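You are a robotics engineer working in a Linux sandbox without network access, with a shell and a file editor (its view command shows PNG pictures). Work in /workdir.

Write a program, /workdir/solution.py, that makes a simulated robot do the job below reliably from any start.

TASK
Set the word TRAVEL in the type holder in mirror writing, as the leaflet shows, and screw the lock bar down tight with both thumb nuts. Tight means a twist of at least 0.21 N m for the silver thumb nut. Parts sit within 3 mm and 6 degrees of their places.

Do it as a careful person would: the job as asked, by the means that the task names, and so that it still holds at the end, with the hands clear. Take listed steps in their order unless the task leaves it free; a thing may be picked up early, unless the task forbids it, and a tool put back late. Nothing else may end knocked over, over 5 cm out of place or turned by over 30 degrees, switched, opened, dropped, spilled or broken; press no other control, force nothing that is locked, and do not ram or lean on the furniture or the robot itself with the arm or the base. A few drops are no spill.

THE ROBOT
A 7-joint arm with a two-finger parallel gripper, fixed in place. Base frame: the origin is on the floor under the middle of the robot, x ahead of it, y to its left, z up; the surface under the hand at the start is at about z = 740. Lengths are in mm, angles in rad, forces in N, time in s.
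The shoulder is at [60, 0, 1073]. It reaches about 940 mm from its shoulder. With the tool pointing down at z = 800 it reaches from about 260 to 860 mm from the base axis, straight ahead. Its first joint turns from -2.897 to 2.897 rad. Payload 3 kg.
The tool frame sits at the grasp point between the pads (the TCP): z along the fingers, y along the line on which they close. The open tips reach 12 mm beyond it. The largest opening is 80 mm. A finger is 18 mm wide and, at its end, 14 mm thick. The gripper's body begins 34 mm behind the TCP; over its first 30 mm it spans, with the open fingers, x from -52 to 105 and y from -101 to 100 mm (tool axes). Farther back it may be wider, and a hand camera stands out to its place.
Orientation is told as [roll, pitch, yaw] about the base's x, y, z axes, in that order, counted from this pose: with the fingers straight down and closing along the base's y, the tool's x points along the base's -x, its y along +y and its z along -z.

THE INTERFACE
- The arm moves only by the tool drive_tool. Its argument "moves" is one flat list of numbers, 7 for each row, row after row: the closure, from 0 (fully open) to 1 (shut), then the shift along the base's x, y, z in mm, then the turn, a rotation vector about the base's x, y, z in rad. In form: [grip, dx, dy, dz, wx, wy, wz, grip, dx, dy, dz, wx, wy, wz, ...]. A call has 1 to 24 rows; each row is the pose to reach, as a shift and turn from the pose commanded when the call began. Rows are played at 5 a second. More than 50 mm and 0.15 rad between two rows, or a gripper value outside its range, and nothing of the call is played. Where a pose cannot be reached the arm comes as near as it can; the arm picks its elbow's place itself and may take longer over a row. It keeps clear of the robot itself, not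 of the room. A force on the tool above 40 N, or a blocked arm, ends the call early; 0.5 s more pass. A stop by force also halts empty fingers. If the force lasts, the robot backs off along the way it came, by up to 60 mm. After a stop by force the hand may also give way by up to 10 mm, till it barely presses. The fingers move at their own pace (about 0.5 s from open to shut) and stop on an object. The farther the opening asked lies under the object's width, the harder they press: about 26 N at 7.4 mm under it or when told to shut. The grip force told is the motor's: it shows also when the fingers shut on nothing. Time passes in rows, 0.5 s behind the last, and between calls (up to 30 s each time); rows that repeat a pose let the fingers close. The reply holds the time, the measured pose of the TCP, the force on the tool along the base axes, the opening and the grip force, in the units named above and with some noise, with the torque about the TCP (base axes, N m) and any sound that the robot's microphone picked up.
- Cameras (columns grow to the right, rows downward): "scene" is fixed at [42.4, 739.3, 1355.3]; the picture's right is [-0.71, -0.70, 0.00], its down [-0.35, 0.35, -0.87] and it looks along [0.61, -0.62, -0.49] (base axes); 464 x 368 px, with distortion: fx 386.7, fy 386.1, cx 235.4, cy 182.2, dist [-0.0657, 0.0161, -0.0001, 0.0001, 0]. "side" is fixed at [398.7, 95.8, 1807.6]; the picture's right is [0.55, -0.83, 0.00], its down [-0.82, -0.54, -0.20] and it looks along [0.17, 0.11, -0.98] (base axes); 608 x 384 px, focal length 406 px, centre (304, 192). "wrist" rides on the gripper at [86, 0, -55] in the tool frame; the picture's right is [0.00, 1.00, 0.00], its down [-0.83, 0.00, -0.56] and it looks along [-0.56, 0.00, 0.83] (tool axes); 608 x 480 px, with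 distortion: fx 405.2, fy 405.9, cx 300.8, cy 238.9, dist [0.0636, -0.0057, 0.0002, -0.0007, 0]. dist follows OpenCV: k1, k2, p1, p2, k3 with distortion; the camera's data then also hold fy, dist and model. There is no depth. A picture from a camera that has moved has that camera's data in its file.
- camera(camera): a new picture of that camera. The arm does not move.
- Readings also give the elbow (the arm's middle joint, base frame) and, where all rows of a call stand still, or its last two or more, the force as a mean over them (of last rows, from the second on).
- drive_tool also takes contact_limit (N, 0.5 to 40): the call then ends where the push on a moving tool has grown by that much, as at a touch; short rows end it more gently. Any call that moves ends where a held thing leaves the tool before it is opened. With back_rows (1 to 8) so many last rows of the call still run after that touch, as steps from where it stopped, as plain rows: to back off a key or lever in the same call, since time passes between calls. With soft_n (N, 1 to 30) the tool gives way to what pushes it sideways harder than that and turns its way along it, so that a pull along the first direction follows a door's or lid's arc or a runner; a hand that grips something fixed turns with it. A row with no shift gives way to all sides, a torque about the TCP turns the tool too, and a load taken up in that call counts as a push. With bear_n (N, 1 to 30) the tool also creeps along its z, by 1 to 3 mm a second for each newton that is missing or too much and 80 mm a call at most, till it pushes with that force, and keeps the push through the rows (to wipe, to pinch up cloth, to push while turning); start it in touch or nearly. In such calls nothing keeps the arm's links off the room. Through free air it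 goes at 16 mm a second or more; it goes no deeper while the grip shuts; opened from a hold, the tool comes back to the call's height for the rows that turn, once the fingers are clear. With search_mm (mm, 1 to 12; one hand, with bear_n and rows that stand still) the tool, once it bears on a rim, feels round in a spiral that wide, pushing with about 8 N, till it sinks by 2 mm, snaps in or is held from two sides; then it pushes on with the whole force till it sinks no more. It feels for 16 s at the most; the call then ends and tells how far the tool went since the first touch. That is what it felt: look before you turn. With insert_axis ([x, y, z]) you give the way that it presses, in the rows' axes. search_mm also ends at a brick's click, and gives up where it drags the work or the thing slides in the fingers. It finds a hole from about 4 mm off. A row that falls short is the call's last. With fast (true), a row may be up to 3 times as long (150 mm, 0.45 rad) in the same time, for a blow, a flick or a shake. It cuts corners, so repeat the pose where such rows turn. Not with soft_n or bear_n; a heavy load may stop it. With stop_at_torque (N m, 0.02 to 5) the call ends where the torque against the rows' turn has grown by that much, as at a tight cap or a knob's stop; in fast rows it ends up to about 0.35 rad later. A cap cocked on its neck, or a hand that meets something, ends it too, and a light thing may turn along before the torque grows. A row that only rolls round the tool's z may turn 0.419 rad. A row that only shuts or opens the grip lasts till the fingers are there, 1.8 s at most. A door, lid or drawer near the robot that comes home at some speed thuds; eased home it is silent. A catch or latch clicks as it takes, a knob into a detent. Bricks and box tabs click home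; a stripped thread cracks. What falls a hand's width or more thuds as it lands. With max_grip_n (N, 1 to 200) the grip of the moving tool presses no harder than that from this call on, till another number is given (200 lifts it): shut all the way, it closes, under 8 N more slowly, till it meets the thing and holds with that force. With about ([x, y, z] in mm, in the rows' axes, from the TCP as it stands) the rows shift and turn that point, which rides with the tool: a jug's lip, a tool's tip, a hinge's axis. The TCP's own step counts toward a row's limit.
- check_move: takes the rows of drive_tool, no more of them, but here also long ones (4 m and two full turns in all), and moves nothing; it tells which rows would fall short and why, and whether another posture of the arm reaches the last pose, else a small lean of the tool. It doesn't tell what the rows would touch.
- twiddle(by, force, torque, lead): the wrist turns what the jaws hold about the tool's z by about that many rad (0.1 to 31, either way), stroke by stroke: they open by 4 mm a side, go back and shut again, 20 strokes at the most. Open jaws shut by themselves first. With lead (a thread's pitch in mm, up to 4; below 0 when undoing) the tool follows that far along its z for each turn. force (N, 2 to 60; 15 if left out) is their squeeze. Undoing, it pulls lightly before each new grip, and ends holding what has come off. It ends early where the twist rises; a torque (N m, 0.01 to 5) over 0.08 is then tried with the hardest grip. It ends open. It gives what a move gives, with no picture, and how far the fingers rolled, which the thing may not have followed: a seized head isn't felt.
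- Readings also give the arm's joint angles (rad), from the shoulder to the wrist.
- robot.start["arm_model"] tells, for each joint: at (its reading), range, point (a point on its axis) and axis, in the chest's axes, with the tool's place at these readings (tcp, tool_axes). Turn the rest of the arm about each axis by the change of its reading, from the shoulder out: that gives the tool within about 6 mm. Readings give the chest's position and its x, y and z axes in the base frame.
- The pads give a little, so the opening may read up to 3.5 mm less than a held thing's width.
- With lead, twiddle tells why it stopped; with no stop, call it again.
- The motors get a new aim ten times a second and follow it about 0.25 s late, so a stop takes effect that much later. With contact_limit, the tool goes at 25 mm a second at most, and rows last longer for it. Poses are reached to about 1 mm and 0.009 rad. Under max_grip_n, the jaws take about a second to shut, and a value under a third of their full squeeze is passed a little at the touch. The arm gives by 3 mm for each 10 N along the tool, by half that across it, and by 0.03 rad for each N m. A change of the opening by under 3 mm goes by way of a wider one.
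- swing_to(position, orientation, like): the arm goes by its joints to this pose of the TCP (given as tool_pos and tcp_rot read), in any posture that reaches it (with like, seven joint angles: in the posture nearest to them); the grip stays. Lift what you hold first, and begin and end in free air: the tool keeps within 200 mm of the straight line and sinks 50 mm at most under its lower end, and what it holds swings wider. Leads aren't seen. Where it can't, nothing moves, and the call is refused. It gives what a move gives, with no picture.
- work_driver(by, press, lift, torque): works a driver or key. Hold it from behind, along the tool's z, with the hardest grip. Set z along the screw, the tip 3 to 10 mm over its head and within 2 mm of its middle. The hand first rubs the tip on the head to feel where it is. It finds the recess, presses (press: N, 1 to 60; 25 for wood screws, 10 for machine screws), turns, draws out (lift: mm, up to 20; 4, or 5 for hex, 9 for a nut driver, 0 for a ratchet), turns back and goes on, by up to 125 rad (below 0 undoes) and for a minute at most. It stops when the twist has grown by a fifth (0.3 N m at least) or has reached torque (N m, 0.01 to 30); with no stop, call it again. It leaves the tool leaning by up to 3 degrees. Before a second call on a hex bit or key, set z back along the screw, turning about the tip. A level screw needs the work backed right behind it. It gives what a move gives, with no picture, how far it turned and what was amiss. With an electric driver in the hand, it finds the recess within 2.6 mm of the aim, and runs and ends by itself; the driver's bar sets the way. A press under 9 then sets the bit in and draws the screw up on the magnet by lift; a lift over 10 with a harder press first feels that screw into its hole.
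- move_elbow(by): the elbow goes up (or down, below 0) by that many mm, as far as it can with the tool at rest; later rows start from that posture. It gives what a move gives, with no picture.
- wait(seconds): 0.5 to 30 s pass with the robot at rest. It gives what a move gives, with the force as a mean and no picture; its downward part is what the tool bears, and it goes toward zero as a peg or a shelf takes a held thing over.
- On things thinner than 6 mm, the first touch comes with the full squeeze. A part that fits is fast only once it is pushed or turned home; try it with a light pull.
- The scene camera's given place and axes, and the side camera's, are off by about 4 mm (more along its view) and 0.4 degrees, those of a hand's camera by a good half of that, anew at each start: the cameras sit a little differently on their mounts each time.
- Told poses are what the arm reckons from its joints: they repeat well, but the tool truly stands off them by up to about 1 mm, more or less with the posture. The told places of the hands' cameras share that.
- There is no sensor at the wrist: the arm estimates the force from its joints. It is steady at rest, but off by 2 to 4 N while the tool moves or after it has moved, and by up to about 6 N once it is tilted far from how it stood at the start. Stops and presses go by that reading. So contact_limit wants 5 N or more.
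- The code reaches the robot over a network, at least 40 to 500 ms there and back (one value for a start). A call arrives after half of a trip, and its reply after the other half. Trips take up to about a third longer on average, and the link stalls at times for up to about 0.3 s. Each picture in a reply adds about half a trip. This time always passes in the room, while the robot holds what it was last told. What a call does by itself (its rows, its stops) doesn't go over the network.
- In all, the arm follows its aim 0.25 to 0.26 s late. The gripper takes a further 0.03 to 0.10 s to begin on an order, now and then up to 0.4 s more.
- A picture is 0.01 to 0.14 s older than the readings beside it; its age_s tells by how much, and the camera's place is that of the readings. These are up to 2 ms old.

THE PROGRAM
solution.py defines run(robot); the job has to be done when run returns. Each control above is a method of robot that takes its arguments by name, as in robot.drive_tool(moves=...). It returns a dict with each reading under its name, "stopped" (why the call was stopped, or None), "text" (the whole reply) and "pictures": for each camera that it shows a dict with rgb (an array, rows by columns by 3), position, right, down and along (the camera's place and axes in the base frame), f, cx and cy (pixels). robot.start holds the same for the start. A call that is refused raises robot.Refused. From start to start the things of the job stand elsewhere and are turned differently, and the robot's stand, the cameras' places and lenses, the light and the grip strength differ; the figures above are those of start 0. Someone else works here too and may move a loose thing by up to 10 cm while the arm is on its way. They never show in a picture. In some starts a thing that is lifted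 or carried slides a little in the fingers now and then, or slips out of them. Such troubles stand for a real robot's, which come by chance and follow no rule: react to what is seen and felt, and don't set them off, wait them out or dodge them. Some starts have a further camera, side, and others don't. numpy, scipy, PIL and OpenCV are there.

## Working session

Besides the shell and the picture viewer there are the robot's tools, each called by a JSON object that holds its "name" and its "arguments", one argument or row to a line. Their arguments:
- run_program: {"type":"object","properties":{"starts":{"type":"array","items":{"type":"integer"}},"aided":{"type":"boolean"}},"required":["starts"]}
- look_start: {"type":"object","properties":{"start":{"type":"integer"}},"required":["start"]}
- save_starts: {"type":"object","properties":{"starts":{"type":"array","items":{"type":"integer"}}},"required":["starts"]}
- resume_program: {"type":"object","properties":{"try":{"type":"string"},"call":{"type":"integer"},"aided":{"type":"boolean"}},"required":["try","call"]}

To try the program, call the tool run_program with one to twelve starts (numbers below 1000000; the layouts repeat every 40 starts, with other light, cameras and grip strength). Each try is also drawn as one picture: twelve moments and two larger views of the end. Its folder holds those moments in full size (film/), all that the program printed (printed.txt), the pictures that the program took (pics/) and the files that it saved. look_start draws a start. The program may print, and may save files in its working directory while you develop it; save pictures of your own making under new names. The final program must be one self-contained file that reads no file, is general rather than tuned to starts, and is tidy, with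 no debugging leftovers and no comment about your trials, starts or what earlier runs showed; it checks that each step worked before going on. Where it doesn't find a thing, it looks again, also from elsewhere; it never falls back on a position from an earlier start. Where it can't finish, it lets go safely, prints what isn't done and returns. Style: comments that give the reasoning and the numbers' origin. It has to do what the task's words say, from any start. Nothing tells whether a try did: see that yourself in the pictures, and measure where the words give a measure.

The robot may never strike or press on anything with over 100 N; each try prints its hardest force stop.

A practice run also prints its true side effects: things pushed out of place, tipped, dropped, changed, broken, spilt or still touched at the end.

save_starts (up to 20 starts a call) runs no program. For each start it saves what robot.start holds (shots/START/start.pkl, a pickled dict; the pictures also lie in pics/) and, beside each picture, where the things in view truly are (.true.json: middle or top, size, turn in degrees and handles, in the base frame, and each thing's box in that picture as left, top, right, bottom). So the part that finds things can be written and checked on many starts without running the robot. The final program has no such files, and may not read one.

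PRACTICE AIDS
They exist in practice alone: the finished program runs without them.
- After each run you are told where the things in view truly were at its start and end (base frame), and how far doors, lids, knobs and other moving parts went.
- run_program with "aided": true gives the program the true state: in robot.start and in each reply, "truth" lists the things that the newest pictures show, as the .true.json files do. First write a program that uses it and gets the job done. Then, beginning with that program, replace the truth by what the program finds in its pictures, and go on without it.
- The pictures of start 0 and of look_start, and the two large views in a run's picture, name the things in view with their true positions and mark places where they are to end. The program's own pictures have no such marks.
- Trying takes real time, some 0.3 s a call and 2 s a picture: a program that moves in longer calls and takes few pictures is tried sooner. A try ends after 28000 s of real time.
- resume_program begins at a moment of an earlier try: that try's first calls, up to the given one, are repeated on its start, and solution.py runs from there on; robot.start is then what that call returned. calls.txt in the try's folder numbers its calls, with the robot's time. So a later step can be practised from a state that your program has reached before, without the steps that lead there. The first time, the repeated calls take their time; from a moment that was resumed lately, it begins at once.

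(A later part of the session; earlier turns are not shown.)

```bash
cd /workdir && cat src/d_vision.py src/e_find.py
```

```text
# ---------------------------------------------------------------- pictures

def sample(image, pixels):
    flat = np.ascontiguousarray(pixels, np.float32).reshape(-1, 2)
    count = len(flat)
    # OpenCV takes at most 32767 rows or columns, so the points are laid out in rows of 1024.
    rows = np.pad(flat, ((0, 1024 - count % 1024), (0, 0))).reshape(-1, 1024, 2)
    values = cv2.remap(image, rows, None, cv2.INTER_LINEAR, borderMode=cv2.BORDER_REPLICATE)
    return values.reshape((-1,) + image.shape[2:])[:count].reshape(pixels.shape[:-1] + image.shape[2:])


def ramp(value, low, high):
    return np.clip((value - low) / (high - low), 0, 1)


def told_pose(picture):
    axes = np.array([picture["right"], picture["down"], picture["along"]]).T
    return pose(Rotation.from_matrix(axes).as_matrix(), picture["position"])


class View:
    """A picture with its camera, its colour maps and the fingers that stand in it."""

    def __init__(self, picture, correction=np.eye(4), fingers=()):
        self.told = told_pose(picture)
        self.camera = self.told @ correction
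        self.fingers = list(fingers)
        self.focal = np.array([picture["f"], picture.get("fy", picture["f"])])
        self.centre = np.array([picture["cx"], picture["cy"]])
        self.lens = np.array(picture.get("dist", np.zeros(5)), float)
        self.rgb = cv2.GaussianBlur(np.asarray(picture["rgb"], np.float32), (0, 0), 0.7)
        self.size = np.array(self.rgb.shape[1::-1])
        self.grey = self.rgb.mean(2)
        # Log ratios of the channels hardly change in the hand's shadow. Board and bench are
        # equally yellow and fill most of a picture, so the median gives the colour cast.
        r, g, b = np.moveaxis(np.log(self.rgb + 4), 2, 0)
        cast = np.clip(np.median((r + g) / 2 - b), -0.25, 0.3)
        self.redness = r - g
        # Brass reads 1.0 to 1.6 on this scale, wood and the types' faces up to 0.5.
        self.brass = ramp(np.minimum(r, g) - b - cast, 0.45, 0.75).astype(np.float32)
        self.glare = self.rgb[..., :2].min(2) > 240

    @property
    def eye(self):
        return self.camera[:3, 3]

    def project(self, points, camera=None):
        seen = local(self.camera if camera is None else camera, points)
        x, y = np.moveaxis(seen[..., :2] / np.maximum(seen[..., 2:], 1), -1, 0)
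        k1, k2, p1, p2, k3 = self.lens
        r2 = np.minimum(x * x + y * y, 1.5)  # the lens model folds back far outside the picture
        bend = 1 + r2 * (k1 + r2 * (k2 + r2 * k3))
        bent = np.stack([x * bend + 2 * p1 * x * y + p2 * (r2 + 2 * x * x),
                         y * bend + 2 * p2 * x * y + p1 * (r2 + 2 * y * y)], -1)
        return np.where(seen[..., 2:] > 1, bent * self.focal + self.centre, -1e3).clip(-1e4, 1e4)

    def rays(self, pixels):
        flat = (np.reshape(pixels, (-1, 1, 2)) - self.centre) / self.focal
        straight = cv2.undistortPoints(flat, np.eye(3), self.lens)[:, 0]
        return unit(np.c_[straight, np.ones(len(straight))]) @ self.camera[:3, :3].T

    def on_level(self, pixels, z):
        rays = self.rays(pixels)
        return self.eye + rays * ((z - self.eye[2]) / np.minimum(rays[:, 2:], -1e-3))

    def scale(self, point):
        """Pixels per mm at a point."""
        return self.focal[0] / max(local(self.camera, point)[2], 1)

    def shows(self, points, blockers=(), margin=4):
        pixels = self.project(points)
        inside = ((pixels > margin) & (pixels < self.size - 1 - margin)).all(-1)
        return inside & ~hidden(self.fingers + list(blockers), points, self.eye)


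def match_edges(shape, T, view, blockers, reach):
    """Pair a shape's visible edge points with the nearest strong colour step across them.

    Gives the points, the pixels found, the edges' normals in the picture and weights from 0 to 1.
    """
    eye = local(T, view.eye)
    sight = unit(eye - shape.points)
    first, second = (sight * shape.first).sum(1) > 0.03, (sight * shape.second).sum(1) > 0.03
    keep = np.where(shape.rounded, first ^ second, first | second)
    keep &= ~hidden(placed(np.eye(4), shape.opaque, -0.05), shape.points, eye)
    keep &= view.shows(apply(T, shape.points), blockers)
    # A rounded-off edge shows where the line of sight grazes it or, between two seen faces, at its middle.
    corner, graze = shape.first + shape.second, unit(np.cross(shape.tangents, sight))
    out = np.where((first & second)[:, None], unit(corner), graze * np.sign((graze * corner).sum(1, keepdims=True)))
    points = (shape.points + shape.fillet * (out - corner))[keep]
    pixels = view.project(apply(T, points))
    along = unit(view.project(apply(T, points + 0.5 * shape.tangents[keep])) - pixels)
    normals = along[:, ::-1] * (1, -1)

    steps = np.arange(-reach - 1, reach + 1.1, 0.5)
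    line = pixels[:, None] + steps[:, None] * normals[:, None]
    colours = sum(sample(view.rgb, line + k * along[:, None]) for k in (-1.5, 0, 1.5)) / 3
    slope = colours[:, 2:] - colours[:, :-2]
    # A change of hue counts threefold: shadows and the board's grid only change the brightness.
    strength = norm(3 * slope - 2 * slope.mean(2, keepdims=True))
    left, middle, right = strength[:, :-2], strength[:, 1:-1], strength[:, 2:]
    peak = (middle >= left) & (middle > right)
    where = steps[2:-2] + peak * 0.25 * (right - left) / np.maximum(2 * middle - left - right, 1e-6)
    contrast = middle / (colours[:, 2:-2].mean(2) + 40)
    merit = peak * np.sqrt(np.minimum(contrast, 0.4)) * np.exp(-(where / reach) ** 2)
    best = np.arange(len(points)), merit.argmax(1)
    weights = peak[best] * ramp(contrast[best], 0.03, 0.12)
    return points, pixels + where[best][:, None] * normals, normals, weights


def misses(match, T, view, camera=None):
    points, found, normals, _ = match
    return ((view.project(apply(T, points), camera) - found) * normals).sum(1)


def robust_step(errors, weights, priors, count, spread):
    """Gauss-Newton on pixel errors, with Cauchy weights against wrong pairs."""
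    step = np.zeros(count)
    for _ in range(2):
        both = np.r_[errors(step), priors(step)]
        slopes = np.array([np.r_[errors(step + d), priors(step + d)] - both
                           for d in 1e-4 * np.eye(count)]).T / 1e-4
        trust = np.ones(len(both))
        trust[:len(weights)] = weights / (1 + (both[:len(weights)] / spread) ** 2)
        step -= np.linalg.solve(slopes.T * trust @ slopes, slopes.T * trust @ both)
    return step


def drift(shape, A, B, axes=np.eye(3)):
    """How a shape's middle shifts and how it turns from pose A to pose B, in the given axes."""
    shift = apply(B, shape.middle) - apply(A, shape.middle)
    return np.r_[shift @ axes, turn_vector(B[:3, :3] @ A[:3, :3].T) @ axes]


FREE = np.array([20, 20, 20, 0.5, 0.5, 0.5])
LEVEL = np.array([20, 20, 0.3, 0.001, 0.001, 0.5])  # resting flat at a known height


def fit(shape, T, views, blockers=(), slack=FREE, prior=None, axes=np.eye(3), reaches=(6, 4, 2.5, 1.5)):
    """Pull a pose onto the edges in the views. Gives it with the share of edges that agree.

    slack tells how far the pose may shift along and turn about the axes, away from the prior.
    """
    prior = T if prior is None else prior

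    def strayed(step):
        return drift(shape, prior, nudged(T, step), axes) / slack

    for reach in reaches:
        pairs = [(match_edges(shape, T, view, blockers, reach), view) for view in views]
        weights = np.concatenate([match[3] for match, _ in pairs])
        if len(weights) < 12:
            return T, 0.0

        def errors(step):
            moved = nudged(T, step)
            return np.concatenate([misses(match, moved, view) for match, view in pairs])

        T = nudged(T, robust_step(errors, weights, strayed, 6, reach / 3))
    return T, float(np.mean(weights * ramp(-abs(errors(np.zeros(6))), -1.6, -0.4)))


# ---------------------------------------------------------------- finding things

def find_board(views, z):
    """The green board's pose from a top view of its level, or None."""
    step = 4.0
    xs, ys = np.arange(-300, 1200, step), np.arange(-1100, 1100, step)
    points = grid(xs, ys, z)
    green = np.zeros(points.shape[:2], bool)
    for view in views:
        # The board's redness is about -0.35; bench and walls stay above -0.15 in any light.
        green |= view.shows(points) & (sample(view.redness, view.project(points)) < -0.19)
    mask = cv2.morphologyEx(green.astype(np.uint8), cv2.MORPH_CLOSE, np.ones((3, 3)))
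    mask = cv2.morphologyEx(mask, cv2.MORPH_OPEN, np.ones((5, 5)))
    for contour in cv2.findContours(mask, cv2.RETR_EXTERNAL, cv2.CHAIN_APPROX_SIMPLE)[0]:
        (column, row), size, angle = cv2.minAreaRect(contour)
        if abs(np.sort(size)[::-1] * step - 2 * BOARD_HALF).max() < 60:
            middle = np.array([xs[0] + column * step, ys[0] + row * step, z])
            axes = turn((angle + 90 * (size[0] < size[1])) * DEG * Z)
            return pose(axes if axes[:, 1] @ middle > 0 else axes @ turn(np.pi * Z), middle)
    return None


def find_holder(view, near, span, shape=HOLDER):
    """The holder within span of a pose, found by its row of dark pockets, or None."""
    x, y = np.meshgrid(np.arange(-90.0, 91), np.arange(-19.0, 20))
    pockets = (abs(x % POCKET_PITCH - POCKET_PITCH / 2) < 10.4) & (abs(x) < 3 * POCKET_PITCH) & (abs(y) < 10.4)
    template = cv2.GaussianBlur(1 - pockets.astype(np.float32), (0, 0), 1)
    patch = grid(np.arange(-90 - span, 91 + span), np.arange(-19 - span, 20 + span), HOLDER_TOP)
    found = []
    for angle in np.arange(-span, span + 1, 5) * 0.3 * DEG:
        frame = near @ pose(turn(angle * Z))
        top = np.log(sample(view.grey, view.project(apply(frame, patch))) + 10)
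        _, score, _, (column, row) = cv2.minMaxLoc(cv2.matchTemplate(top, template, cv2.TM_CCOEFF_NORMED))
        found.append((score, frame @ pose(None, (column - span, row - span, 0))))
    T, agreement = max((fit(shape, guess, [view], reaches=(8, 6, 4, 4, 2.5, 1.5, 1.5))
                        for guess in (max(found, key=lambda f: f[0])[1], near)), key=lambda f: f[1])
    if agreement < 0.8:
        return None
    # The red stripe marks the front.
    front, back = sample(view.redness, view.project(apply(T, grid(range(-60, 61, 10), (-29, 29), POCKET_FLOOR))))
    return T @ pose(turn(np.pi * Z)) if back.mean() > front.mean() + 0.3 else T


def calibrate(views, holders):
    """The hand camera's error on its mount, and the holder's pose, from views from several sides.

    Only the right correction puts the holder in the same place in all of them. Each view
    gets a little play of its own for the arm's error in that posture.
    """
    matches = [match_edges(HOLDER, T, view, (), 1.5) for view, T in zip(views, holders)]
    weights = np.concatenate([match[3] / (1 + (misses(match, T, view) / 0.7) ** 2)
                              for match, view, T in zip(matches, views, holders)])
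    level = pose(turn(heading(holders[0]) * Z), holders[0][:3, 3])
    slack = np.r_[3, 3, 6, [0.006] * 3, 20, 20, 20, 0.002, 0.002, 0.1, ([0.3] * 3 + [0.002] * 3) * len(views)]

    def errors(step):
        holder = nudged(level, step[6:12])
        return np.concatenate([misses(match, holder, view, nudged(view.told, step[:6] + own))
                               for match, view, own in zip(matches, views, step[12:].reshape(-1, 6))])

    step = robust_step(errors, weights, lambda step: step / slack, len(slack), np.inf)
    return nudged(np.eye(4), step[:6]), nudged(level, step[6:12] * (1, 1, 1, 0, 0, 1))


def find_leaflet(views, board):
    """The leaflet's frame, or None: first the line of its foot, then the rules between its panels."""
    ridges = []
    for view in views:
        around = cv2.morphologyEx(view.grey, cv2.MORPH_CLOSE, np.ones((9, 9)))
        ridges.append(np.minimum(1 - view.grey / np.maximum(around, 1), 0.2).astype(np.float32))

    def darkness(points):
        seen = np.array([view.shows(points) for view in views])
        values = np.array([sample(ridge, view.project(points)) for view, ridge in zip(views, ridges)])
        return (values * seen).sum(0) / np.maximum(seen.sum(0), 1)

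    frames = [board @ pose(turn(angle * Z), (0, y, -BOARD_THICKNESS)) @ LEAFLET_LEAN
              for y in np.arange(150, 215, 1.5) for angle in np.arange(-6, 6.1, 0.4) * DEG]
    foot = grid(range(-280, 281, 10), (2, 11), 0).reshape(-1, 3)  # the sheet's edge and the lowest rule
    frame = frames[darkness(np.array([apply(T, foot) for T in frames])).mean(1).argmax()]
    xs = np.arange(-450.0, 451)
    rules = np.median(darkness(apply(frame, grid(xs, range(14, 42, 3), 0))), 0)
    rules = np.lib.stride_tricks.sliding_window_view(np.pad(rules, 2), 5).max(1)
    edge = darkness(apply(frame, grid(xs, (1, 2, 3), 0))).max(0)
    shifts = np.arange(-240, 241)
    ruled = np.array([np.interp(s + LEAFLET_COLUMN * np.arange(-2, 3), xs, rules).mean() for s in shifts])
    edged = np.array([edge[abs(xs - s) < LEAFLET_HALF].mean() for s in shifts])
    best = (ruled + edged).argmax()
    return frame @ pose(None, (shifts[best], 0, 0)) if min(ruled[best], edged[best]) > 0.05 else None


def silhouette(view, boxes, grow=0.0):
    mask = np.zeros(view.grey.shape, np.uint8)
    corners = np.array(list(itertools.product((-1, 1), repeat=3)))
    for middle, half in boxes:
        # Long boxes are drawn in pieces, since their ends may lie behind the camera.
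        pieces = int(np.ceil(half[0] / 20))
        for x in (2 * np.arange(pieces) + 1 - pieces) * half[0] / pieces:
            points = apply(middle, corners * (half / (pieces, 1, 1) + grow) + x * X)
            if local(view.camera, points)[:, 2].min() > 10:
                cv2.fillConvexPoly(mask, cv2.convexHull(view.project(points).round().astype(np.int32)), 1)
    return mask > 0


def type_facets():
    """Patches of a type's surface: middles, normals times areas, and 1 for brass or below 0 for the face."""
    middles, areas, signs = [], [], []
    for (middle, half), inner in zip(TYPE.boxes, (1, -1)):
        for axis, side in itertools.product(range(3), (-1, 1)):
            if (axis, side) != (2, inner):
                for spot in itertools.product((-0.75, 0, 0.75), repeat=2):
                    middles.append(apply(middle, np.insert(np.array(spot, float), axis, side) * half))
                    areas.append(np.eye(3)[axis] * side * half.prod() / half[axis])
                    signs.append(-0.4 if (axis, side) == (2, 1) else 1.0)
    return np.array(middles), np.array(areas), np.array(signs)


FACETS, FACET_AREAS, FACET_SIGNS = type_facets()


def brass_cover(poses, views, maps, blockers=()):
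    """For each pose of a type, how much brass it explains (maps run from -1 to 1), and the most it could."""
    axes, origins = poses[:, :3, :3], poses[:, :3, 3]
    points = np.einsum("nij,kj->nki", axes, FACETS) + origins[:, None]
    cover, most = 0.0, 1e-9
    for view, image in zip(views, maps):
        sight = unit(np.einsum("nji,nj->ni", axes, view.eye - origins) - TYPE.middle)
        shown = np.maximum(sight @ FACET_AREAS.T, 0) * FACET_SIGNS * ~hidden(blockers, points, view.eye)
        cover += (shown * sample(image, view.project(points))).sum(1)
        most += abs(shown).sum(1)
    return cover, most


def about_middle(shape, T, rotation):
    """T turned about the shape's middle, in its own axes."""
    return T @ pose(rotation, shape.middle - rotation @ shape.middle)


def guess_type(views, maps, spot, levels):
    """Likely poses of a type near a spot, from hill climbing on the brass that they explain."""
    random = np.random.default_rng(0)

    def build(axes, middles):
        poses = np.tile(np.eye(4), (len(axes), 1, 1))
        poses[:, :3, :3], poses[:, :3, 3] = axes, middles - axes @ TYPE.middle
        return poses

    count, kept, tries = 3000, 40, 16
    lean = random.choice(np.array([0, 0, 0, 30, 60, 93, 93, 93, 93, 120, 180]) * DEG, count)
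    spin = random.integers(0, 2, count) * 90 * DEG
    axes = Rotation.from_euler("ZYZ", np.c_[random.uniform(0, 2 * np.pi, count), lean, spin]).as_matrix()
    heights = random.choice(levels, count) + 19 * abs(np.cos(lean)) + 9 * np.sin(lean)
    middles = np.c_[spot[:2] + random.normal(0, 8, (count, 2)), heights]
    soft = [cv2.GaussianBlur(image, (0, 0), 1.2 * view.scale(spot)) for view, image in zip(views, maps)]
    best = np.argsort(-brass_cover(build(axes, middles), views, soft)[0])
    # Upright poses show less brass than lying ones, so they get places of their own in the field.
    best = np.r_[best[lean[best] == 0][:kept // 5], best[lean[best] > 0][:kept - kept // 5]]
    axes, middles, upright = axes[best], middles[best], lean[best] == 0
    for spread in (3, 2, 1.5, 1, 0.7):
        steps = random.normal(0, spread, (kept, tries, 6)) * (1, 1, 0.3, 0.03, 0.03, 0.08)
        steps[:, 0] = 0
        steps[upright, :, 2:5] = 0
        new_axes = Rotation.from_rotvec(steps[..., 3:].reshape(-1, 3)).as_matrix() @ axes.repeat(tries, 0)
        new_middles = (middles[:, None] + steps[..., :3]).reshape(-1, 3)
        scores = brass_cover(build(new_axes, new_middles), views, soft)[0].reshape(kept, tries)
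        best = np.arange(kept) * tries + scores.argmax(1)
        axes, middles = new_axes[best], new_middles[best]
    chosen = []
    for k in np.argsort(-scores.max(1)):
        rivals = [j for j in chosen if upright[j] == upright[k]]
        if len(rivals) < (2 if upright[k] else 5) and all(
                norm(middles[k] - middles[j]) > 4 or axes[k, :, 2] @ axes[j, :, 2] < 0.95 for j in rivals):
            chosen.append(k)
    return list(build(axes[chosen], middles[chosen]))


def read_letter(T, views, blockers=()):
    """A type's letter or None, its pose with y toward the letter's top, and the pixels per mm on its face."""
    face = apply(T, TYPE_HEIGHT * Z)
    ticks = np.arange(-25, 25.1) * GLYPH_STEP / 2
    corners = apply(T, grid((-6, 6), (-6, 6), TYPE_HEIGHT + 0.5))

    def sharpness(view):
        return view.scale(face) * (unit(view.eye - face) @ T[:3, 2]) * view.shows(corners, blockers).all()

    view = max(views, key=sharpness)
    if sharpness(view) < 0.8:
        return None, T, 0.0
    patch = sample(view.grey, view.project(apply(T, grid(ticks, -ticks, TYPE_HEIGHT))))
    scores = []
    for name, glyph in GLYPHS.items():
        template = cv2.GaussianBlur(cv2.resize(glyph, None, fx=2, fy=2), (0, 0), 2.2 / sharpness(view))
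        scores += [(cv2.matchTemplate(np.rot90(patch, -quarter).copy(), template, cv2.TM_CCOEFF_NORMED).max(),
                    name, quarter) for quarter in range(4)]
    (second, _, _), (best, name, quarter) = sorted(scores)[-2:]
    # V and an upturned A correlate at 0.95, so the margin is taken on what each leaves unexplained.
    if best < 0.8 or best - second < min(0.04, 0.5 * (1 - best)):
        return None, T, 0.0
    return name, T @ pose(turn(90 * DEG * quarter * Z)), sharpness(view)


def nut_holes(view, z):
    """Pixels that look like a nut's hole, clearest first: a dark dot with even, bare metal all round."""
    found = []
    shade = np.log(view.grey + 10)
    dots = cv2.morphologyEx(shade, cv2.MORPH_BLACKHAT, np.ones((35, 35)))
    ring = polygon(1, 20)
    for depth in (0.2, 0.5):
        _, _, stats, centres = cv2.connectedComponentsWithStats((dots > depth).astype(np.uint8))
        for pixel, area in zip(centres[1:], stats[1:, cv2.CC_STAT_AREA]):
            if not 6 < area < 1200:
                continue
            scale = view.scale(view.on_level(pixel, z)[0])
            around = pixel + ring * 5.5 * scale
            metal, redness = sample(shade, around), sample(view.redness, around)
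            clearness = np.percentile(metal, 10) - sample(shade, pixel) - 2 * metal.std()
            if (6 < area / scale ** 2 < 70 and clearness > 0.15 and -0.2 < np.median(redness) < 0.2
                    and sample(view.brass, around).mean() < 0.1
                    and all(norm(pixel - other) > 5 for _, other in found)):
                found.append((clearness, pixel))
    return [pixel for _, pixel in sorted(found, key=lambda f: -f[0])]


def guess_nut(view, pixel, levels):
    """Poses of a nut whose hole shows at a pixel: flat, upside down, or leaning any way."""
    poses = []
    leans = [(0, 0)] + [(lean, way) for lean in (22, 47, 90) for way in range(0, 360, 30)]
    for level, (lean, way) in itertools.product(levels, leans):
        axes = turn(way * DEG * Z) @ turn(lean * DEG * Y)
        mouth = view.on_level(pixel, level + NUT_HEIGHT + 2.5 * (0 < lean < 90))[0]
        if axes[:, 2] @ unit(view.eye - mouth) > 0.2 and (lean == 0 or level == min(levels)):
            T = pose(axes, mouth - NUT_HEIGHT * axes[:, 2])
            poses += [T] + [about_middle(NUT, T, turn(np.pi * X))] * (lean in (0, 90))
    return poses


def find_held(shape, expected, view, tool, opening, blockers):
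    """The pose of the part in the fingers, and the share of its edges that agree."""
    axes = tool[:3, :3]
    # The pads let a part slide along x and z and pitch; the pair of them may stand 2 mm to one side.
    still, slid, pitched = (np.array([mm, 3, mm, 0.005, rad, 0.005]) for mm, rad in ((0.25, 0.002), (2, 0.002), (3, 0.1)))
    view.fingers = placed(tool, fingers(opening + 5))
    centred, _ = fit(shape, expected, [view], blockers, still, axes=axes, reaches=(9, 6, 4))
    aside = axes[:, 1] * drift(shape, expected, centred, axes)[1]
    # The pads bulge over the edges that they press on, so these are left out.
    view.fingers = placed(shifted(tool, aside), fingers(opening + 1), 1.0)
    slides = list(itertools.product((0, -4, 4, -8, 8), (0, 3, 6, 9)))
    # One picture tells the pitch poorly, so each further freedom has to explain clearly more.
    stages = [(still, 0.0, [(0, 0, 0)]), (slid, 0.04, [(x, z, 0) for x, z in slides]),
              (pitched, 0.18, [(x, z, pitch * DEG) for x, z in slides for pitch in (0, -10, 10, -22, 22)])]
    fits = []
    for slack, toll, starts in stages:
        for x, z, pitch in starts:
            guess = shifted(nudged(tool, np.array([x, 0, z, 0, pitch, 0])) @ inverse(tool) @ expected, aside)
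            T, agreement = fit(shape, guess, [view], blockers, slack, axes=axes, reaches=(8, 5, 2.5, 1.5))
            size = norm(drift(shape, expected, T, axes)[::2] * (1, 1, 25))
            fits.append((agreement - toll - 0.008 * size, T, agreement))
        merit, T, agreement = max(fits, key=lambda f: f[0])
        if merit > 0.8 - 5 * toll:
            break
    return T, agreement
```

```bash
cd /workdir && cat src/f_bench.py src/g_arm.py
```

```text
# ---------------------------------------------------------------- what stands where

LEGIBLE = 1.4  # pixels per mm on a face from which E and F cannot be mixed up


class Part:
    """A loose thing. A type's name is its letter, or None while that has not been read."""

    def __init__(self, shape, T, name=None):
        self.shape, self.T, self.name = shape, T, name
        self.closeness = 0.0  # pixels per mm in the views that gave the pose
        self.sharpness = 0.0  # the same on the face when the letter was read
        self.place = None  # its pose in the holder's frame, once it has been put there

    def __str__(self):
        return f"type {self.name or 'of unknown letter'}" if self.shape is TYPE else f"the {self.name}"

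    @property
    def read(self):
        return self.shape is not TYPE or self.sharpness > LEGIBLE

    def twin_nearest(self, T):
        """Of the poses that a symmetric part may equally be said to have, the one nearest to T."""
        return min((self.T @ twin for twin in self.shape.twins), key=lambda twin: apart(T, twin)[1])

    @property
    def middle(self):
        return apply(self.T, self.shape.middle)

    @property
    def boxes(self):
        return placed(self.T, self.shape.boxes)


class Bench:
    """The model of the bench, kept in step with the pictures."""

    def __init__(self, board):
        self.board = board
        self.holder = None
        self.leaflet = None
        self.parts = []
        self.doubts = []  # (shape, spot): where such a part seemed to be, though no model fits yet

    @property
    def z(self):
        return self.board[2, 3] - BOARD_THICKNESS

    @property
    def assembled(self):
        return [part for part in self.parts if part.place is not None]

    def of(self, shape):
        return [part for part in self.parts if part.shape is shape]

    def floor(self):
        return placed(self.board, [box(2000, 2000, (-200, -BOARD_THICKNESS)), box(*BOARD_HALF, (-200, 0))])

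    def sheet(self):
        """The leaflet; while it has not been found, all the room behind the board counts as taken."""
        if self.leaflet is not None:
            return placed(self.leaflet, [box(LEAFLET_HALF + 1, (0, LEAFLET_LENGTH), (-80, 1))])
        behind = self.board @ pose(None, (0, BOARD_HALF[1] + 15, -BOARD_THICKNESS)) @ LEAFLET_LEAN
        return placed(behind, [box(500, (0, LEAFLET_LENGTH), (-80, 0))])

    def things(self, but=None):
        """Boxes of all that stands on bench and board."""
        boxes = placed(self.board, BAR_RESTS)
        if self.holder is not None:
            boxes += placed(self.holder, HOLDER.boxes)
        return boxes + [b for part in self.parts if part is not but for b in part.boxes]

    def obstacles(self, but=None):
        brass = [b for shape, spot in self.doubts if shape is TYPE for b in placed(pose(None, spot), [box(15, 15, 25)])]
        return self.things(but) + self.sheet() + brass

    def doubt(self, shape, spot):
        if all(other is not shape or norm(spot - where) > 20 for other, where in self.doubts):
            self.doubts.append((shape, spot))

    def forget(self, part):
        self.parts.remove(part)
        self.doubt(part.shape, part.middle)

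    def blockers(self, spot, but=None, radius=90):
        """What may hide something near a spot from a camera that looks from above."""
        return [(T, half + 0.3) for T, half in self.things(but) if distance_to([(T, half)], spot) < radius]

    def tops(self, points, but=None):
        """The height of the level surface under each point."""
        tops = np.full(len(points), self.z)
        bars = [b for part in self.of(BAR) if part is not but for b in part.boxes]
        for T, half in self.floor() + placed(self.board, BAR_RESTS) + placed(self.holder, HOLDER.boxes[:2]) + bars:
            over = (abs(local(T, points)[:, :2]) <= half[:2]).all(1)
            tops[over] = np.maximum(tops[over], T[2, 3] + half[2])
        return tops

    def levels(self, spot, radius, but=None):
        """Heights of the level surfaces within a radius of a spot."""
        tops = self.tops(spot + np.c_[np.r_[polygon(radius, 12), [(0, 0)]], np.zeros(13)], but)
        if (abs(local(self.holder, spot)[:2]) < (3 * POCKET_PITCH, radius)).all():
            tops = np.r_[tops, self.holder[2, 3] + POCKET_FLOOR]
        return np.unique(tops.round(1))

    def in_play(self, view, spot):
        """Whether a spot is on or near the board, and not a drawing on the leaflet."""
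        near = (abs(local(self.board, spot)[:2]) < BOARD_HALF + 170).all()
        return near and not hidden(self.sheet(), spot + 25 * unit(view.eye - spot), view.eye)

    def showing(self, part, views, share=0.7):
        """The views that show enough of a part."""
        points, blockers = apply(part.T, part.shape.points[::4]), self.blockers(part.middle, part, 150)
        return [view for view in views if view.scale(part.middle) > 0.9
                and view.shows(points, blockers).mean() > share]

    def brass_map(self, view, but=None):
        """1 on brass that no known type explains, -1 on bare bench, near 0 where one cannot tell."""
        image = 2 * view.brass - 1
        image[(silhouette(view, self.things(but)) | view.glare) & (image < -0.2)] = -0.2
        known = [b for part in self.of(TYPE) if part is not but for b in part.boxes]
        image[silhouette(view, known + view.fingers + placed(self.board, BAR_RESTS), 1.5)] = 0
        image[[0, -1]] = image[:, [0, -1]] = 0
        return image

    def settle(self, part, T, views, slack, reaches=(6, 4, 2.5, 1.5)):
        """Fit a part from a first guess. If it rests flat, its height is known, which steadies the rest."""
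        shape = part.shape
        blockers = self.blockers(apply(T, shape.middle), part, 150 if shape is BAR else 90)
        free, agreement = fit(shape, T, views, blockers, slack, reaches=reaches)
        # A part that is all but level and does not rest on a level surface would have to float.
        options = [(free, agreement - 0.15 * (tilt(free) < 5 * DEG))]
        for start in (T, free):
            if tilt(start) < 12 * DEG:
                levels = self.levels(start[:3, 3], 9, part)
                level = levels[abs(levels - start[2, 3]).argmin()]
                if shape is BAR:
                    level = self.tops(apply(start, shape.skin), part).max()
                if abs(level - start[2, 3]) < (14 if shape is BAR else 6):
                    # Moving along the line of sight keeps the part where it shows in the picture.
                    pixel = views[-1].project(apply(start, shape.middle))
                    middle = views[-1].on_level(pixel, level + shape.middle[2])[0]
                    flat = pose(turn(heading(start) * Z), middle - shape.middle)
                    flat, agreement = fit(shape, flat, views, blockers, LEVEL, reaches=reaches)
                    options.append((flat, agreement + 0.06))
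        return max(options, key=lambda option: option[1])

    def plausible(self, part, T):
        """Whether the part would stand clear of the bench and of the other loose parts."""
        others = [b for other in self.parts if other is not part and other.shape is not BAR for b in other.boxes]
        points = apply(T, part.shape.skin)
        return (distance_to(self.floor(), points).min() > -3.5
                and (distance_to(others, points) < -2.5).mean() < 0.03)

    def refit(self, part, views, guesses=None):
        """Fit a part anew and tell whether the views bear it out."""
        results = []
        maps = [self.brass_map(view, part) for view in views] if part.shape is TYPE else None
        # One view tells height and tilt poorly, so a known part keeps them.
        slack = LEVEL if guesses is None and len(views) == 1 else np.array([3, 3, 3, 0.1, 0.1, 0.3])

        def consider(guess):
            T, score = self.settle(part, guess, views, slack)
            letter, sharpness = None, 0.0
            if part.shape is TYPE:
                blockers = self.blockers(T[:3, 3], part)
                letter, turned, sharpness = read_letter(T, views, blockers)
                if letter:
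                    T, score = self.settle(part, turned, views, slack, (3, 2, 1.5))
                cover, most = brass_cover(T[None], views, maps, blockers)
                score += 0.25 * bool(letter) + 0.8 * min(float(cover[0] / most[0]) - 0.6, 0.1)
            elif part.shape is NUT:
                score -= 0.5 * (not self.shows_hole(T, views))
            else:
                score -= 0.5 * (not self.shows_red(T, views, part))
            results.append((score - (not self.plausible(part, T)), T, letter, sharpness))

        def best():
            return max(results, key=lambda result: result[0])

        for guess in [part.T] if guesses is None else guesses:
            consider(guess)
            if best()[0] > 1.05:
                break
        # Nearly symmetric twins of the best pose lie beyond the reach of the fit.
        if part.shape is TYPE and not (best()[2] or part.name):
            for twin in (turn(np.pi * X), turn(90 * DEG * Z)):
                consider(about_middle(TYPE, best()[1], twin))
        elif part.shape is NUT:
            consider(best()[1] @ pose(turn(15 * DEG * Z)))
        score, T, letter, sharpness = best()
        if score < 0.55:
            return False
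        closeness = max(view.scale(T[:3, 3]) for view in views)
        if letter and sharpness > min(part.sharpness, LEGIBLE):
            part.name, part.sharpness, part.T = letter, sharpness, T
        if closeness > min(part.closeness, 1.8):
            part.closeness, part.T = closeness, T
        return True

    @staticmethod
    def shows_hole(T, views):
        for view, end in itertools.product(views, (0, NUT_HEIGHT)):
            mouth = apply(T, end * Z)
            if unit(view.eye - mouth) @ T[:3, 2] * (1 if end else -1) > 0.3 and view.shows(mouth):
                metal = view.project(apply(T, np.c_[polygon(5.5, 16), np.full(16, end)]))
                if (sample(view.grey, view.project(mouth)) < 0.85 * np.percentile(sample(view.grey, metal), 20)
                        and abs(np.median(sample(view.redness, metal))) < 0.25):
                    return True
        return False

    def shows_red(self, T, views, part):
        points = apply(T, grid(range(-110, 111, 10), (-13, 13), BAR_THICKNESS)).reshape(-1, 3)
        seen = np.concatenate([sample(view.redness, view.project(points))[view.shows(points, self.things(part))]
                               for view in views])
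        return len(seen) > 5 and (seen > 0.4).mean() > 0.8

    def update(self, views):
        """Drop the parts that are no longer where they were, and add those that are new in the views."""
        for part in [part for part in self.parts if part.place is None]:
            showing = self.showing(part, views, 0.45 if part.shape is BAR else 0.7)
            if showing and not self.refit(part, sorted(showing, key=lambda view: view.scale(part.middle))[-3:]):
                self.forget(part)
        self.doubts = [(shape, spot) for shape, spot in self.doubts
                       if not any(view.shows(spot, self.things(), 40) for view in views)]
        if not self.of(BAR):
            self.add_bar(views)
        self.add_types(views)
        self.add_nuts(views)
        self.doubts = [(shape, spot) for shape, spot in self.doubts
                       if all(norm(spot - part.middle) > 22 for part in self.parts)]

    def move_holder(self, T):
        """The holder stands loose on the board, and what has been put in place goes along with it."""
        self.holder = T
        for part in self.assembled:
            part.T = T @ part.place

    def assembly(self):
        """The holder as one shape with the tops of the parts in it, which hide most of its own edges."""
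        edges, opaque = list(HOLDER.edges), list(HOLDER.opaque)
        for part in self.assembled:
            top = 2 * part.shape.middle[2]
            edges += placed_edges(part.place, [e for e in part.shape.edges if min(e[0][2], e[1][2]) > top - 0.1])
            opaque += placed(part.place, part.shape.boxes)
        return Shape(opaque, edges, 3.0)

    def follow_holder(self, view):
        """Fit the holder anew and tell whether the view bears it out."""
        others = [b for part in self.parts if part.place is None for b in placed(part.T, part.shape.boxes, 0.7)]
        T, agreement = fit(self.assembly(), self.holder, [view], others, np.array([2, 2, 0.3, 0.0005, 0.0005, 0.02]),
                           reaches=(9, 6, 4, 2.5, 1.5))
        log("holder", offset(self.holder, T), round(agreement, 2))
        if agreement > 0.75:
            self.move_holder(T)
        return agreement > 0.75

    def put(self, part, place):
        part.place, part.T = place, self.holder @ place

    def in_place(self, part, view):
        """Whether a view shows a part home in its place, and a type with its letter the right way up."""
        blockers = self.blockers(part.middle, part, 150)
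        # Its guides hold the part sideways, so what a misfit can tell is that it stands proud.
        guesses = [part.T @ pose(turn(angle * DEG * Z)) for angle in ((0, 10, 20) if part.shape is NUT else (0,))]
        T, agreement = max((fit(part.shape, guess, [view], blockers, np.array([0.3, 0.3, 2, 0.005, 0.005, 0.03]))
                            for guess in guesses), key=lambda f: f[1])
        off = norm((T - part.T)[:3, 3])
        log(" in_place", part, offset(part.T, T), round(agreement, 2), read_letter(T, [view], blockers)[::2] if part.shape is TYPE else "")
        if part.shape is TYPE:
            letter, upright, _ = read_letter(T, [view], blockers)
            if letter != part.name or apart(upright, part.T)[1] > 6 * DEG:
                return False
        return agreement > 0.55 and off < 2.2

    def nearest_views(self, views, spot):
        clear = [view for view in views if view.shows(spot + 10 * Z, self.blockers(spot), 15 * view.scale(spot))]
        return sorted(clear, key=lambda view: view.scale(spot))[-3:]

    def add_types(self, views):
        tried = []
        while len(tried) < 24:
            blobs = []
            for view in views:
                fresh = cv2.morphologyEx((self.brass_map(view) > 0.3).astype(np.uint8), cv2.MORPH_OPEN, np.ones((5, 5)))
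                _, _, stats, centres = cv2.connectedComponentsWithStats(fresh)
                for pixel, area in zip(centres[1:], stats[1:, cv2.CC_STAT_AREA]):
                    spot = self.first_hit(view, pixel, 14)
                    # The least that a whole type shows is about 250 square mm.
                    if (area / view.scale(spot) ** 2 > 120 and self.in_play(view, spot)
                            and view.shows(spot, margin=15 * view.scale(spot))
                            and all(norm(spot - other) > 6 for other in tried)):
                        blobs.append((view.scale(spot), spot, view))
            if not blobs:
                return
            _, spot, view = max(blobs, key=lambda blob: blob[0])
            tried.append(spot)
            near = self.nearest_views(views, spot) or [view]
            part = Part(TYPE, pose(None, spot))
            guesses = guess_type(near, [self.brass_map(view) for view in near], spot, self.levels(spot, 20))
            guesses += [T for T in self.holder @ POCKETS if norm(apply(T, TYPE.middle) - spot) < 35]
            if self.refit(part, near, guesses):
                self.parts.append(part)
            else:
                self.doubt(TYPE, spot)

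    def first_hit(self, view, pixel, height):
        """Where the ray through a pixel first comes within a height of what lies below it."""
        for level in self.z + np.array([BOARD_THICKNESS + HOLDER_TOP, BOARD_THICKNESS, 0]):
            spot = view.on_level(pixel, level + height)[0]
            if self.levels(spot, 1).max() > level - 2:
                break
        return spot

    def add_nuts(self, views):
        holes = [(view, pixel, self.first_hit(view, pixel, NUT_HEIGHT))
                 for view in views for pixel in nut_holes(view, self.board[2, 3] + NUT_HEIGHT)]
        for view, pixel, spot in sorted(holes, key=lambda hole: -hole[0].scale(hole[2])):
            taken = [b for part in self.parts if part.shape is not BAR for b in placed(part.T, part.shape.boxes, 3)]
            if not self.in_play(view, spot) or not view.shows(spot, taken, 12 * view.scale(spot)):
                continue
            near = [other for other in self.nearest_views(views, spot) if other is not view][-2:] + [view]
            rough = [fit(NUT, T, near, self.blockers(spot), np.array([1, 1, 1, 0.05, 0.05, 0.3]), reaches=(4, 2))
                     for T in guess_nut(view, pixel, self.levels(spot, 18))]
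            part = Part(NUT, pose(None, spot), "nut")
            if self.refit(part, near, [T for T, _ in sorted(rough, key=lambda r: -r[1])[:4]]):
                self.parts.append(part)
            else:
                self.doubt(NUT, spot)

    def add_bar(self, views):
        """Look for a red frame of the bar's size on its rests, on the board and on the holder."""
        step = 2.0
        xs, ys = np.arange(-450, 450, step), np.arange(-300, 200, step)
        guesses = []
        for view, height in itertools.product(views, (12, 0, HOLDER_TOP, STUD_TOP)):
            points = apply(self.board, grid(xs, ys, height + BAR_THICKNESS))
            red = sample(view.redness, view.project(points)) > 0.45
            red[red] = view.shows(points[red], self.sheet())
            for contour in cv2.findContours(red.astype(np.uint8), cv2.RETR_EXTERNAL, cv2.CHAIN_APPROX_SIMPLE)[0]:
                (column, row), size, angle = cv2.minAreaRect(contour)
                misfit = abs(max(size) * step - 230) + abs(min(size) * step - 36) / 2
                if misfit < 20:
                    axes = turn((angle + 90 * (size[0] < size[1])) * DEG * Z)
                    guesses.append((misfit, self.board @ pose(axes, (xs[0] + column * step, ys[0] + row * step, height))))
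        guesses = [T for _, T in sorted(guesses, key=lambda guess: guess[0])[:6]]
        if guesses:
            part = Part(BAR, guesses[0], "bar")
            near = self.showing(part, views, 0.4)[-4:]
            if near and self.refit(part, near, [fit(BAR, T, near, (), LEVEL, reaches=(12, 8))[0] for T in guesses]):
                self.parts.append(part)


# ---------------------------------------------------------------- the arm

# Link lengths, from the joints' axes in the arm's model.
UPPER_ARM, FOREARM, FOREARM_KINK, WRIST_BACK, WRIST_ASIDE = 326.6, 392.8, 0.21, 207.0, 88.0
WIDE_OPEN = 80.0


class Arm:
    """Moves the tool and keeps its last readings."""

    def __init__(self, robot):
        self.robot = robot
        model = robot.start["arm_model"]
        self.shoulder = np.add(robot.start["chest position"], model["point"][0])
        self.roll_range = np.array(model["range"][6])
        self.note(robot.start)
        self.closure = float(np.clip(1 - self.opening / WIDE_OPEN, 0, 1))

    def note(self, reply):
        self.T = pose(Rotation.from_euler("xyz", reply["tcp_rot"]).as_matrix() @ DOWN, reply["tool_pos"])
        self.opening, self.grip = reply["gripper_width"], reply["grasp_force"]
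        return reply

    def outward(self, position, z):
        """The way from the shoulder to the wrist's end, split into its parts along and across the tool."""
        way = position - WRIST_BACK * z - self.shoulder
        along = (way * z).sum(-1)
        return along, way - along[..., None] * z

    def posture(self, poses):
        """The span from shoulder to wrist and the last two joints' angles, with the elbow up."""
        x, y, z, position = np.moveaxis(poses[..., :3, :], -1, 0)
        along, out = self.outward(position, z)
        across = norm(out) - WRIST_ASIDE
        span = np.hypot(along, across)
        corner = np.arccos(np.clip((FOREARM ** 2 + span ** 2 - UPPER_ARM ** 2) / (2 * FOREARM * span), -1, 1))
        roll = wrapped(np.arctan2((out * y).sum(-1), -(out * x).sum(-1)), self.roll_range.mean())
        return span, np.arctan2(across, along) - corner - FOREARM_KINK, roll

    def strain(self, poses):
        """A cost that grows toward the arm's limits and with the tool's lean; infinite beyond them."""
        span, bend, roll = self.posture(poses)
        spare = np.ptp(self.roll_range) / 2 - abs(roll - self.roll_range.mean())
        lean = np.arccos(np.clip(-poses[..., 2, 2], -1, 1))
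        cost = (6 * ramp(span, 685, 715) ** 2 + 2 * ramp(-bend, -0.35, -0.1) + 2 * ramp(-spare, -0.45, -0.2)
                + (lean / (45 * DEG)) ** 2 + 4 * ramp(lean, 55 * DEG, 68 * DEG))
        return np.where((span > 280) & (span < 715) & (bend > 0.1) & (spare > 0.2) & (lean < 68 * DEG), cost, np.inf)

    def line(self, A, B, step=35.0):
        """Rows from A to B. The roll goes the way round that the last joint's range allows."""
        first, last = self.posture(np.array([A, B]))[2]
        distance, angle = apart(A, B)
        count = int(max(distance / step, max(angle, abs(last - first) + distance / 600) / 0.1)) + 1
        poses = []
        for share in np.arange(1, count + 1) / count:
            z, position = (A + share * (B - A))[:3, 2:].T
            z, roll = unit(z), first + share * (last - first)
            out = unit(self.outward(position, z)[1])
            x = -np.cos(roll) * out - np.sin(roll) * np.cross(z, out)
            poses.append(pose(np.c_[x, np.cross(z, x), z], position))
        return poses

    def drive(self, poses, **options):
        """Play poses as rows. Gives the reason if the robot stopped early."""
        start = self.T
        for k in range(0, len(poses), 24):
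            rows = [np.r_[self.closure, T[:3, 3] - start[:3, 3], turn_vector(T[:3, :3] @ start[:3, :3].T)]
                    for T in poses[k:k + 24]]
            stopped = self.note(self.robot.drive_tool(moves=np.ravel(rows).tolist(), **options))["stopped"]
            if stopped:
                return stopped
            start = poses[k + len(rows) - 1]
        return None

    def move(self, T, step=35.0, **options):
        return self.drive(self.line(self.T, T, step), **options)

    def ease(self, T, step=10.0, **options):
        """Go to a pose's height and roll, but only half way across: joint friction makes small corrections overshoot."""
        aim = nudged(self.T, offset(self.T, T) * (0.5, 0.5, 0.5, 0.5, 0.5, 1))
        aim[2, 3] = T[2, 3]
        return self.move(aim, step, **options)

    def open_to(self, opening, **options):
        self.closure = float(np.clip(1 - opening / WIDE_OPEN, 0, 1))
        self.drive([self.T] * 2, **options)

    def put_down(self):
        """The last resort for letting go: sink till something bears the load, open a little and rise."""
        self.move(shifted(self.T, (BENCH_Z - self.T[2, 3]) * Z), 2, contact_limit=6)
        self.open_to(self.opening + 8)
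        self.move(shifted(self.T, 80 * Z), 10)

    def rest(self):
        return self.note(self.robot.wait(seconds=0.5))
```

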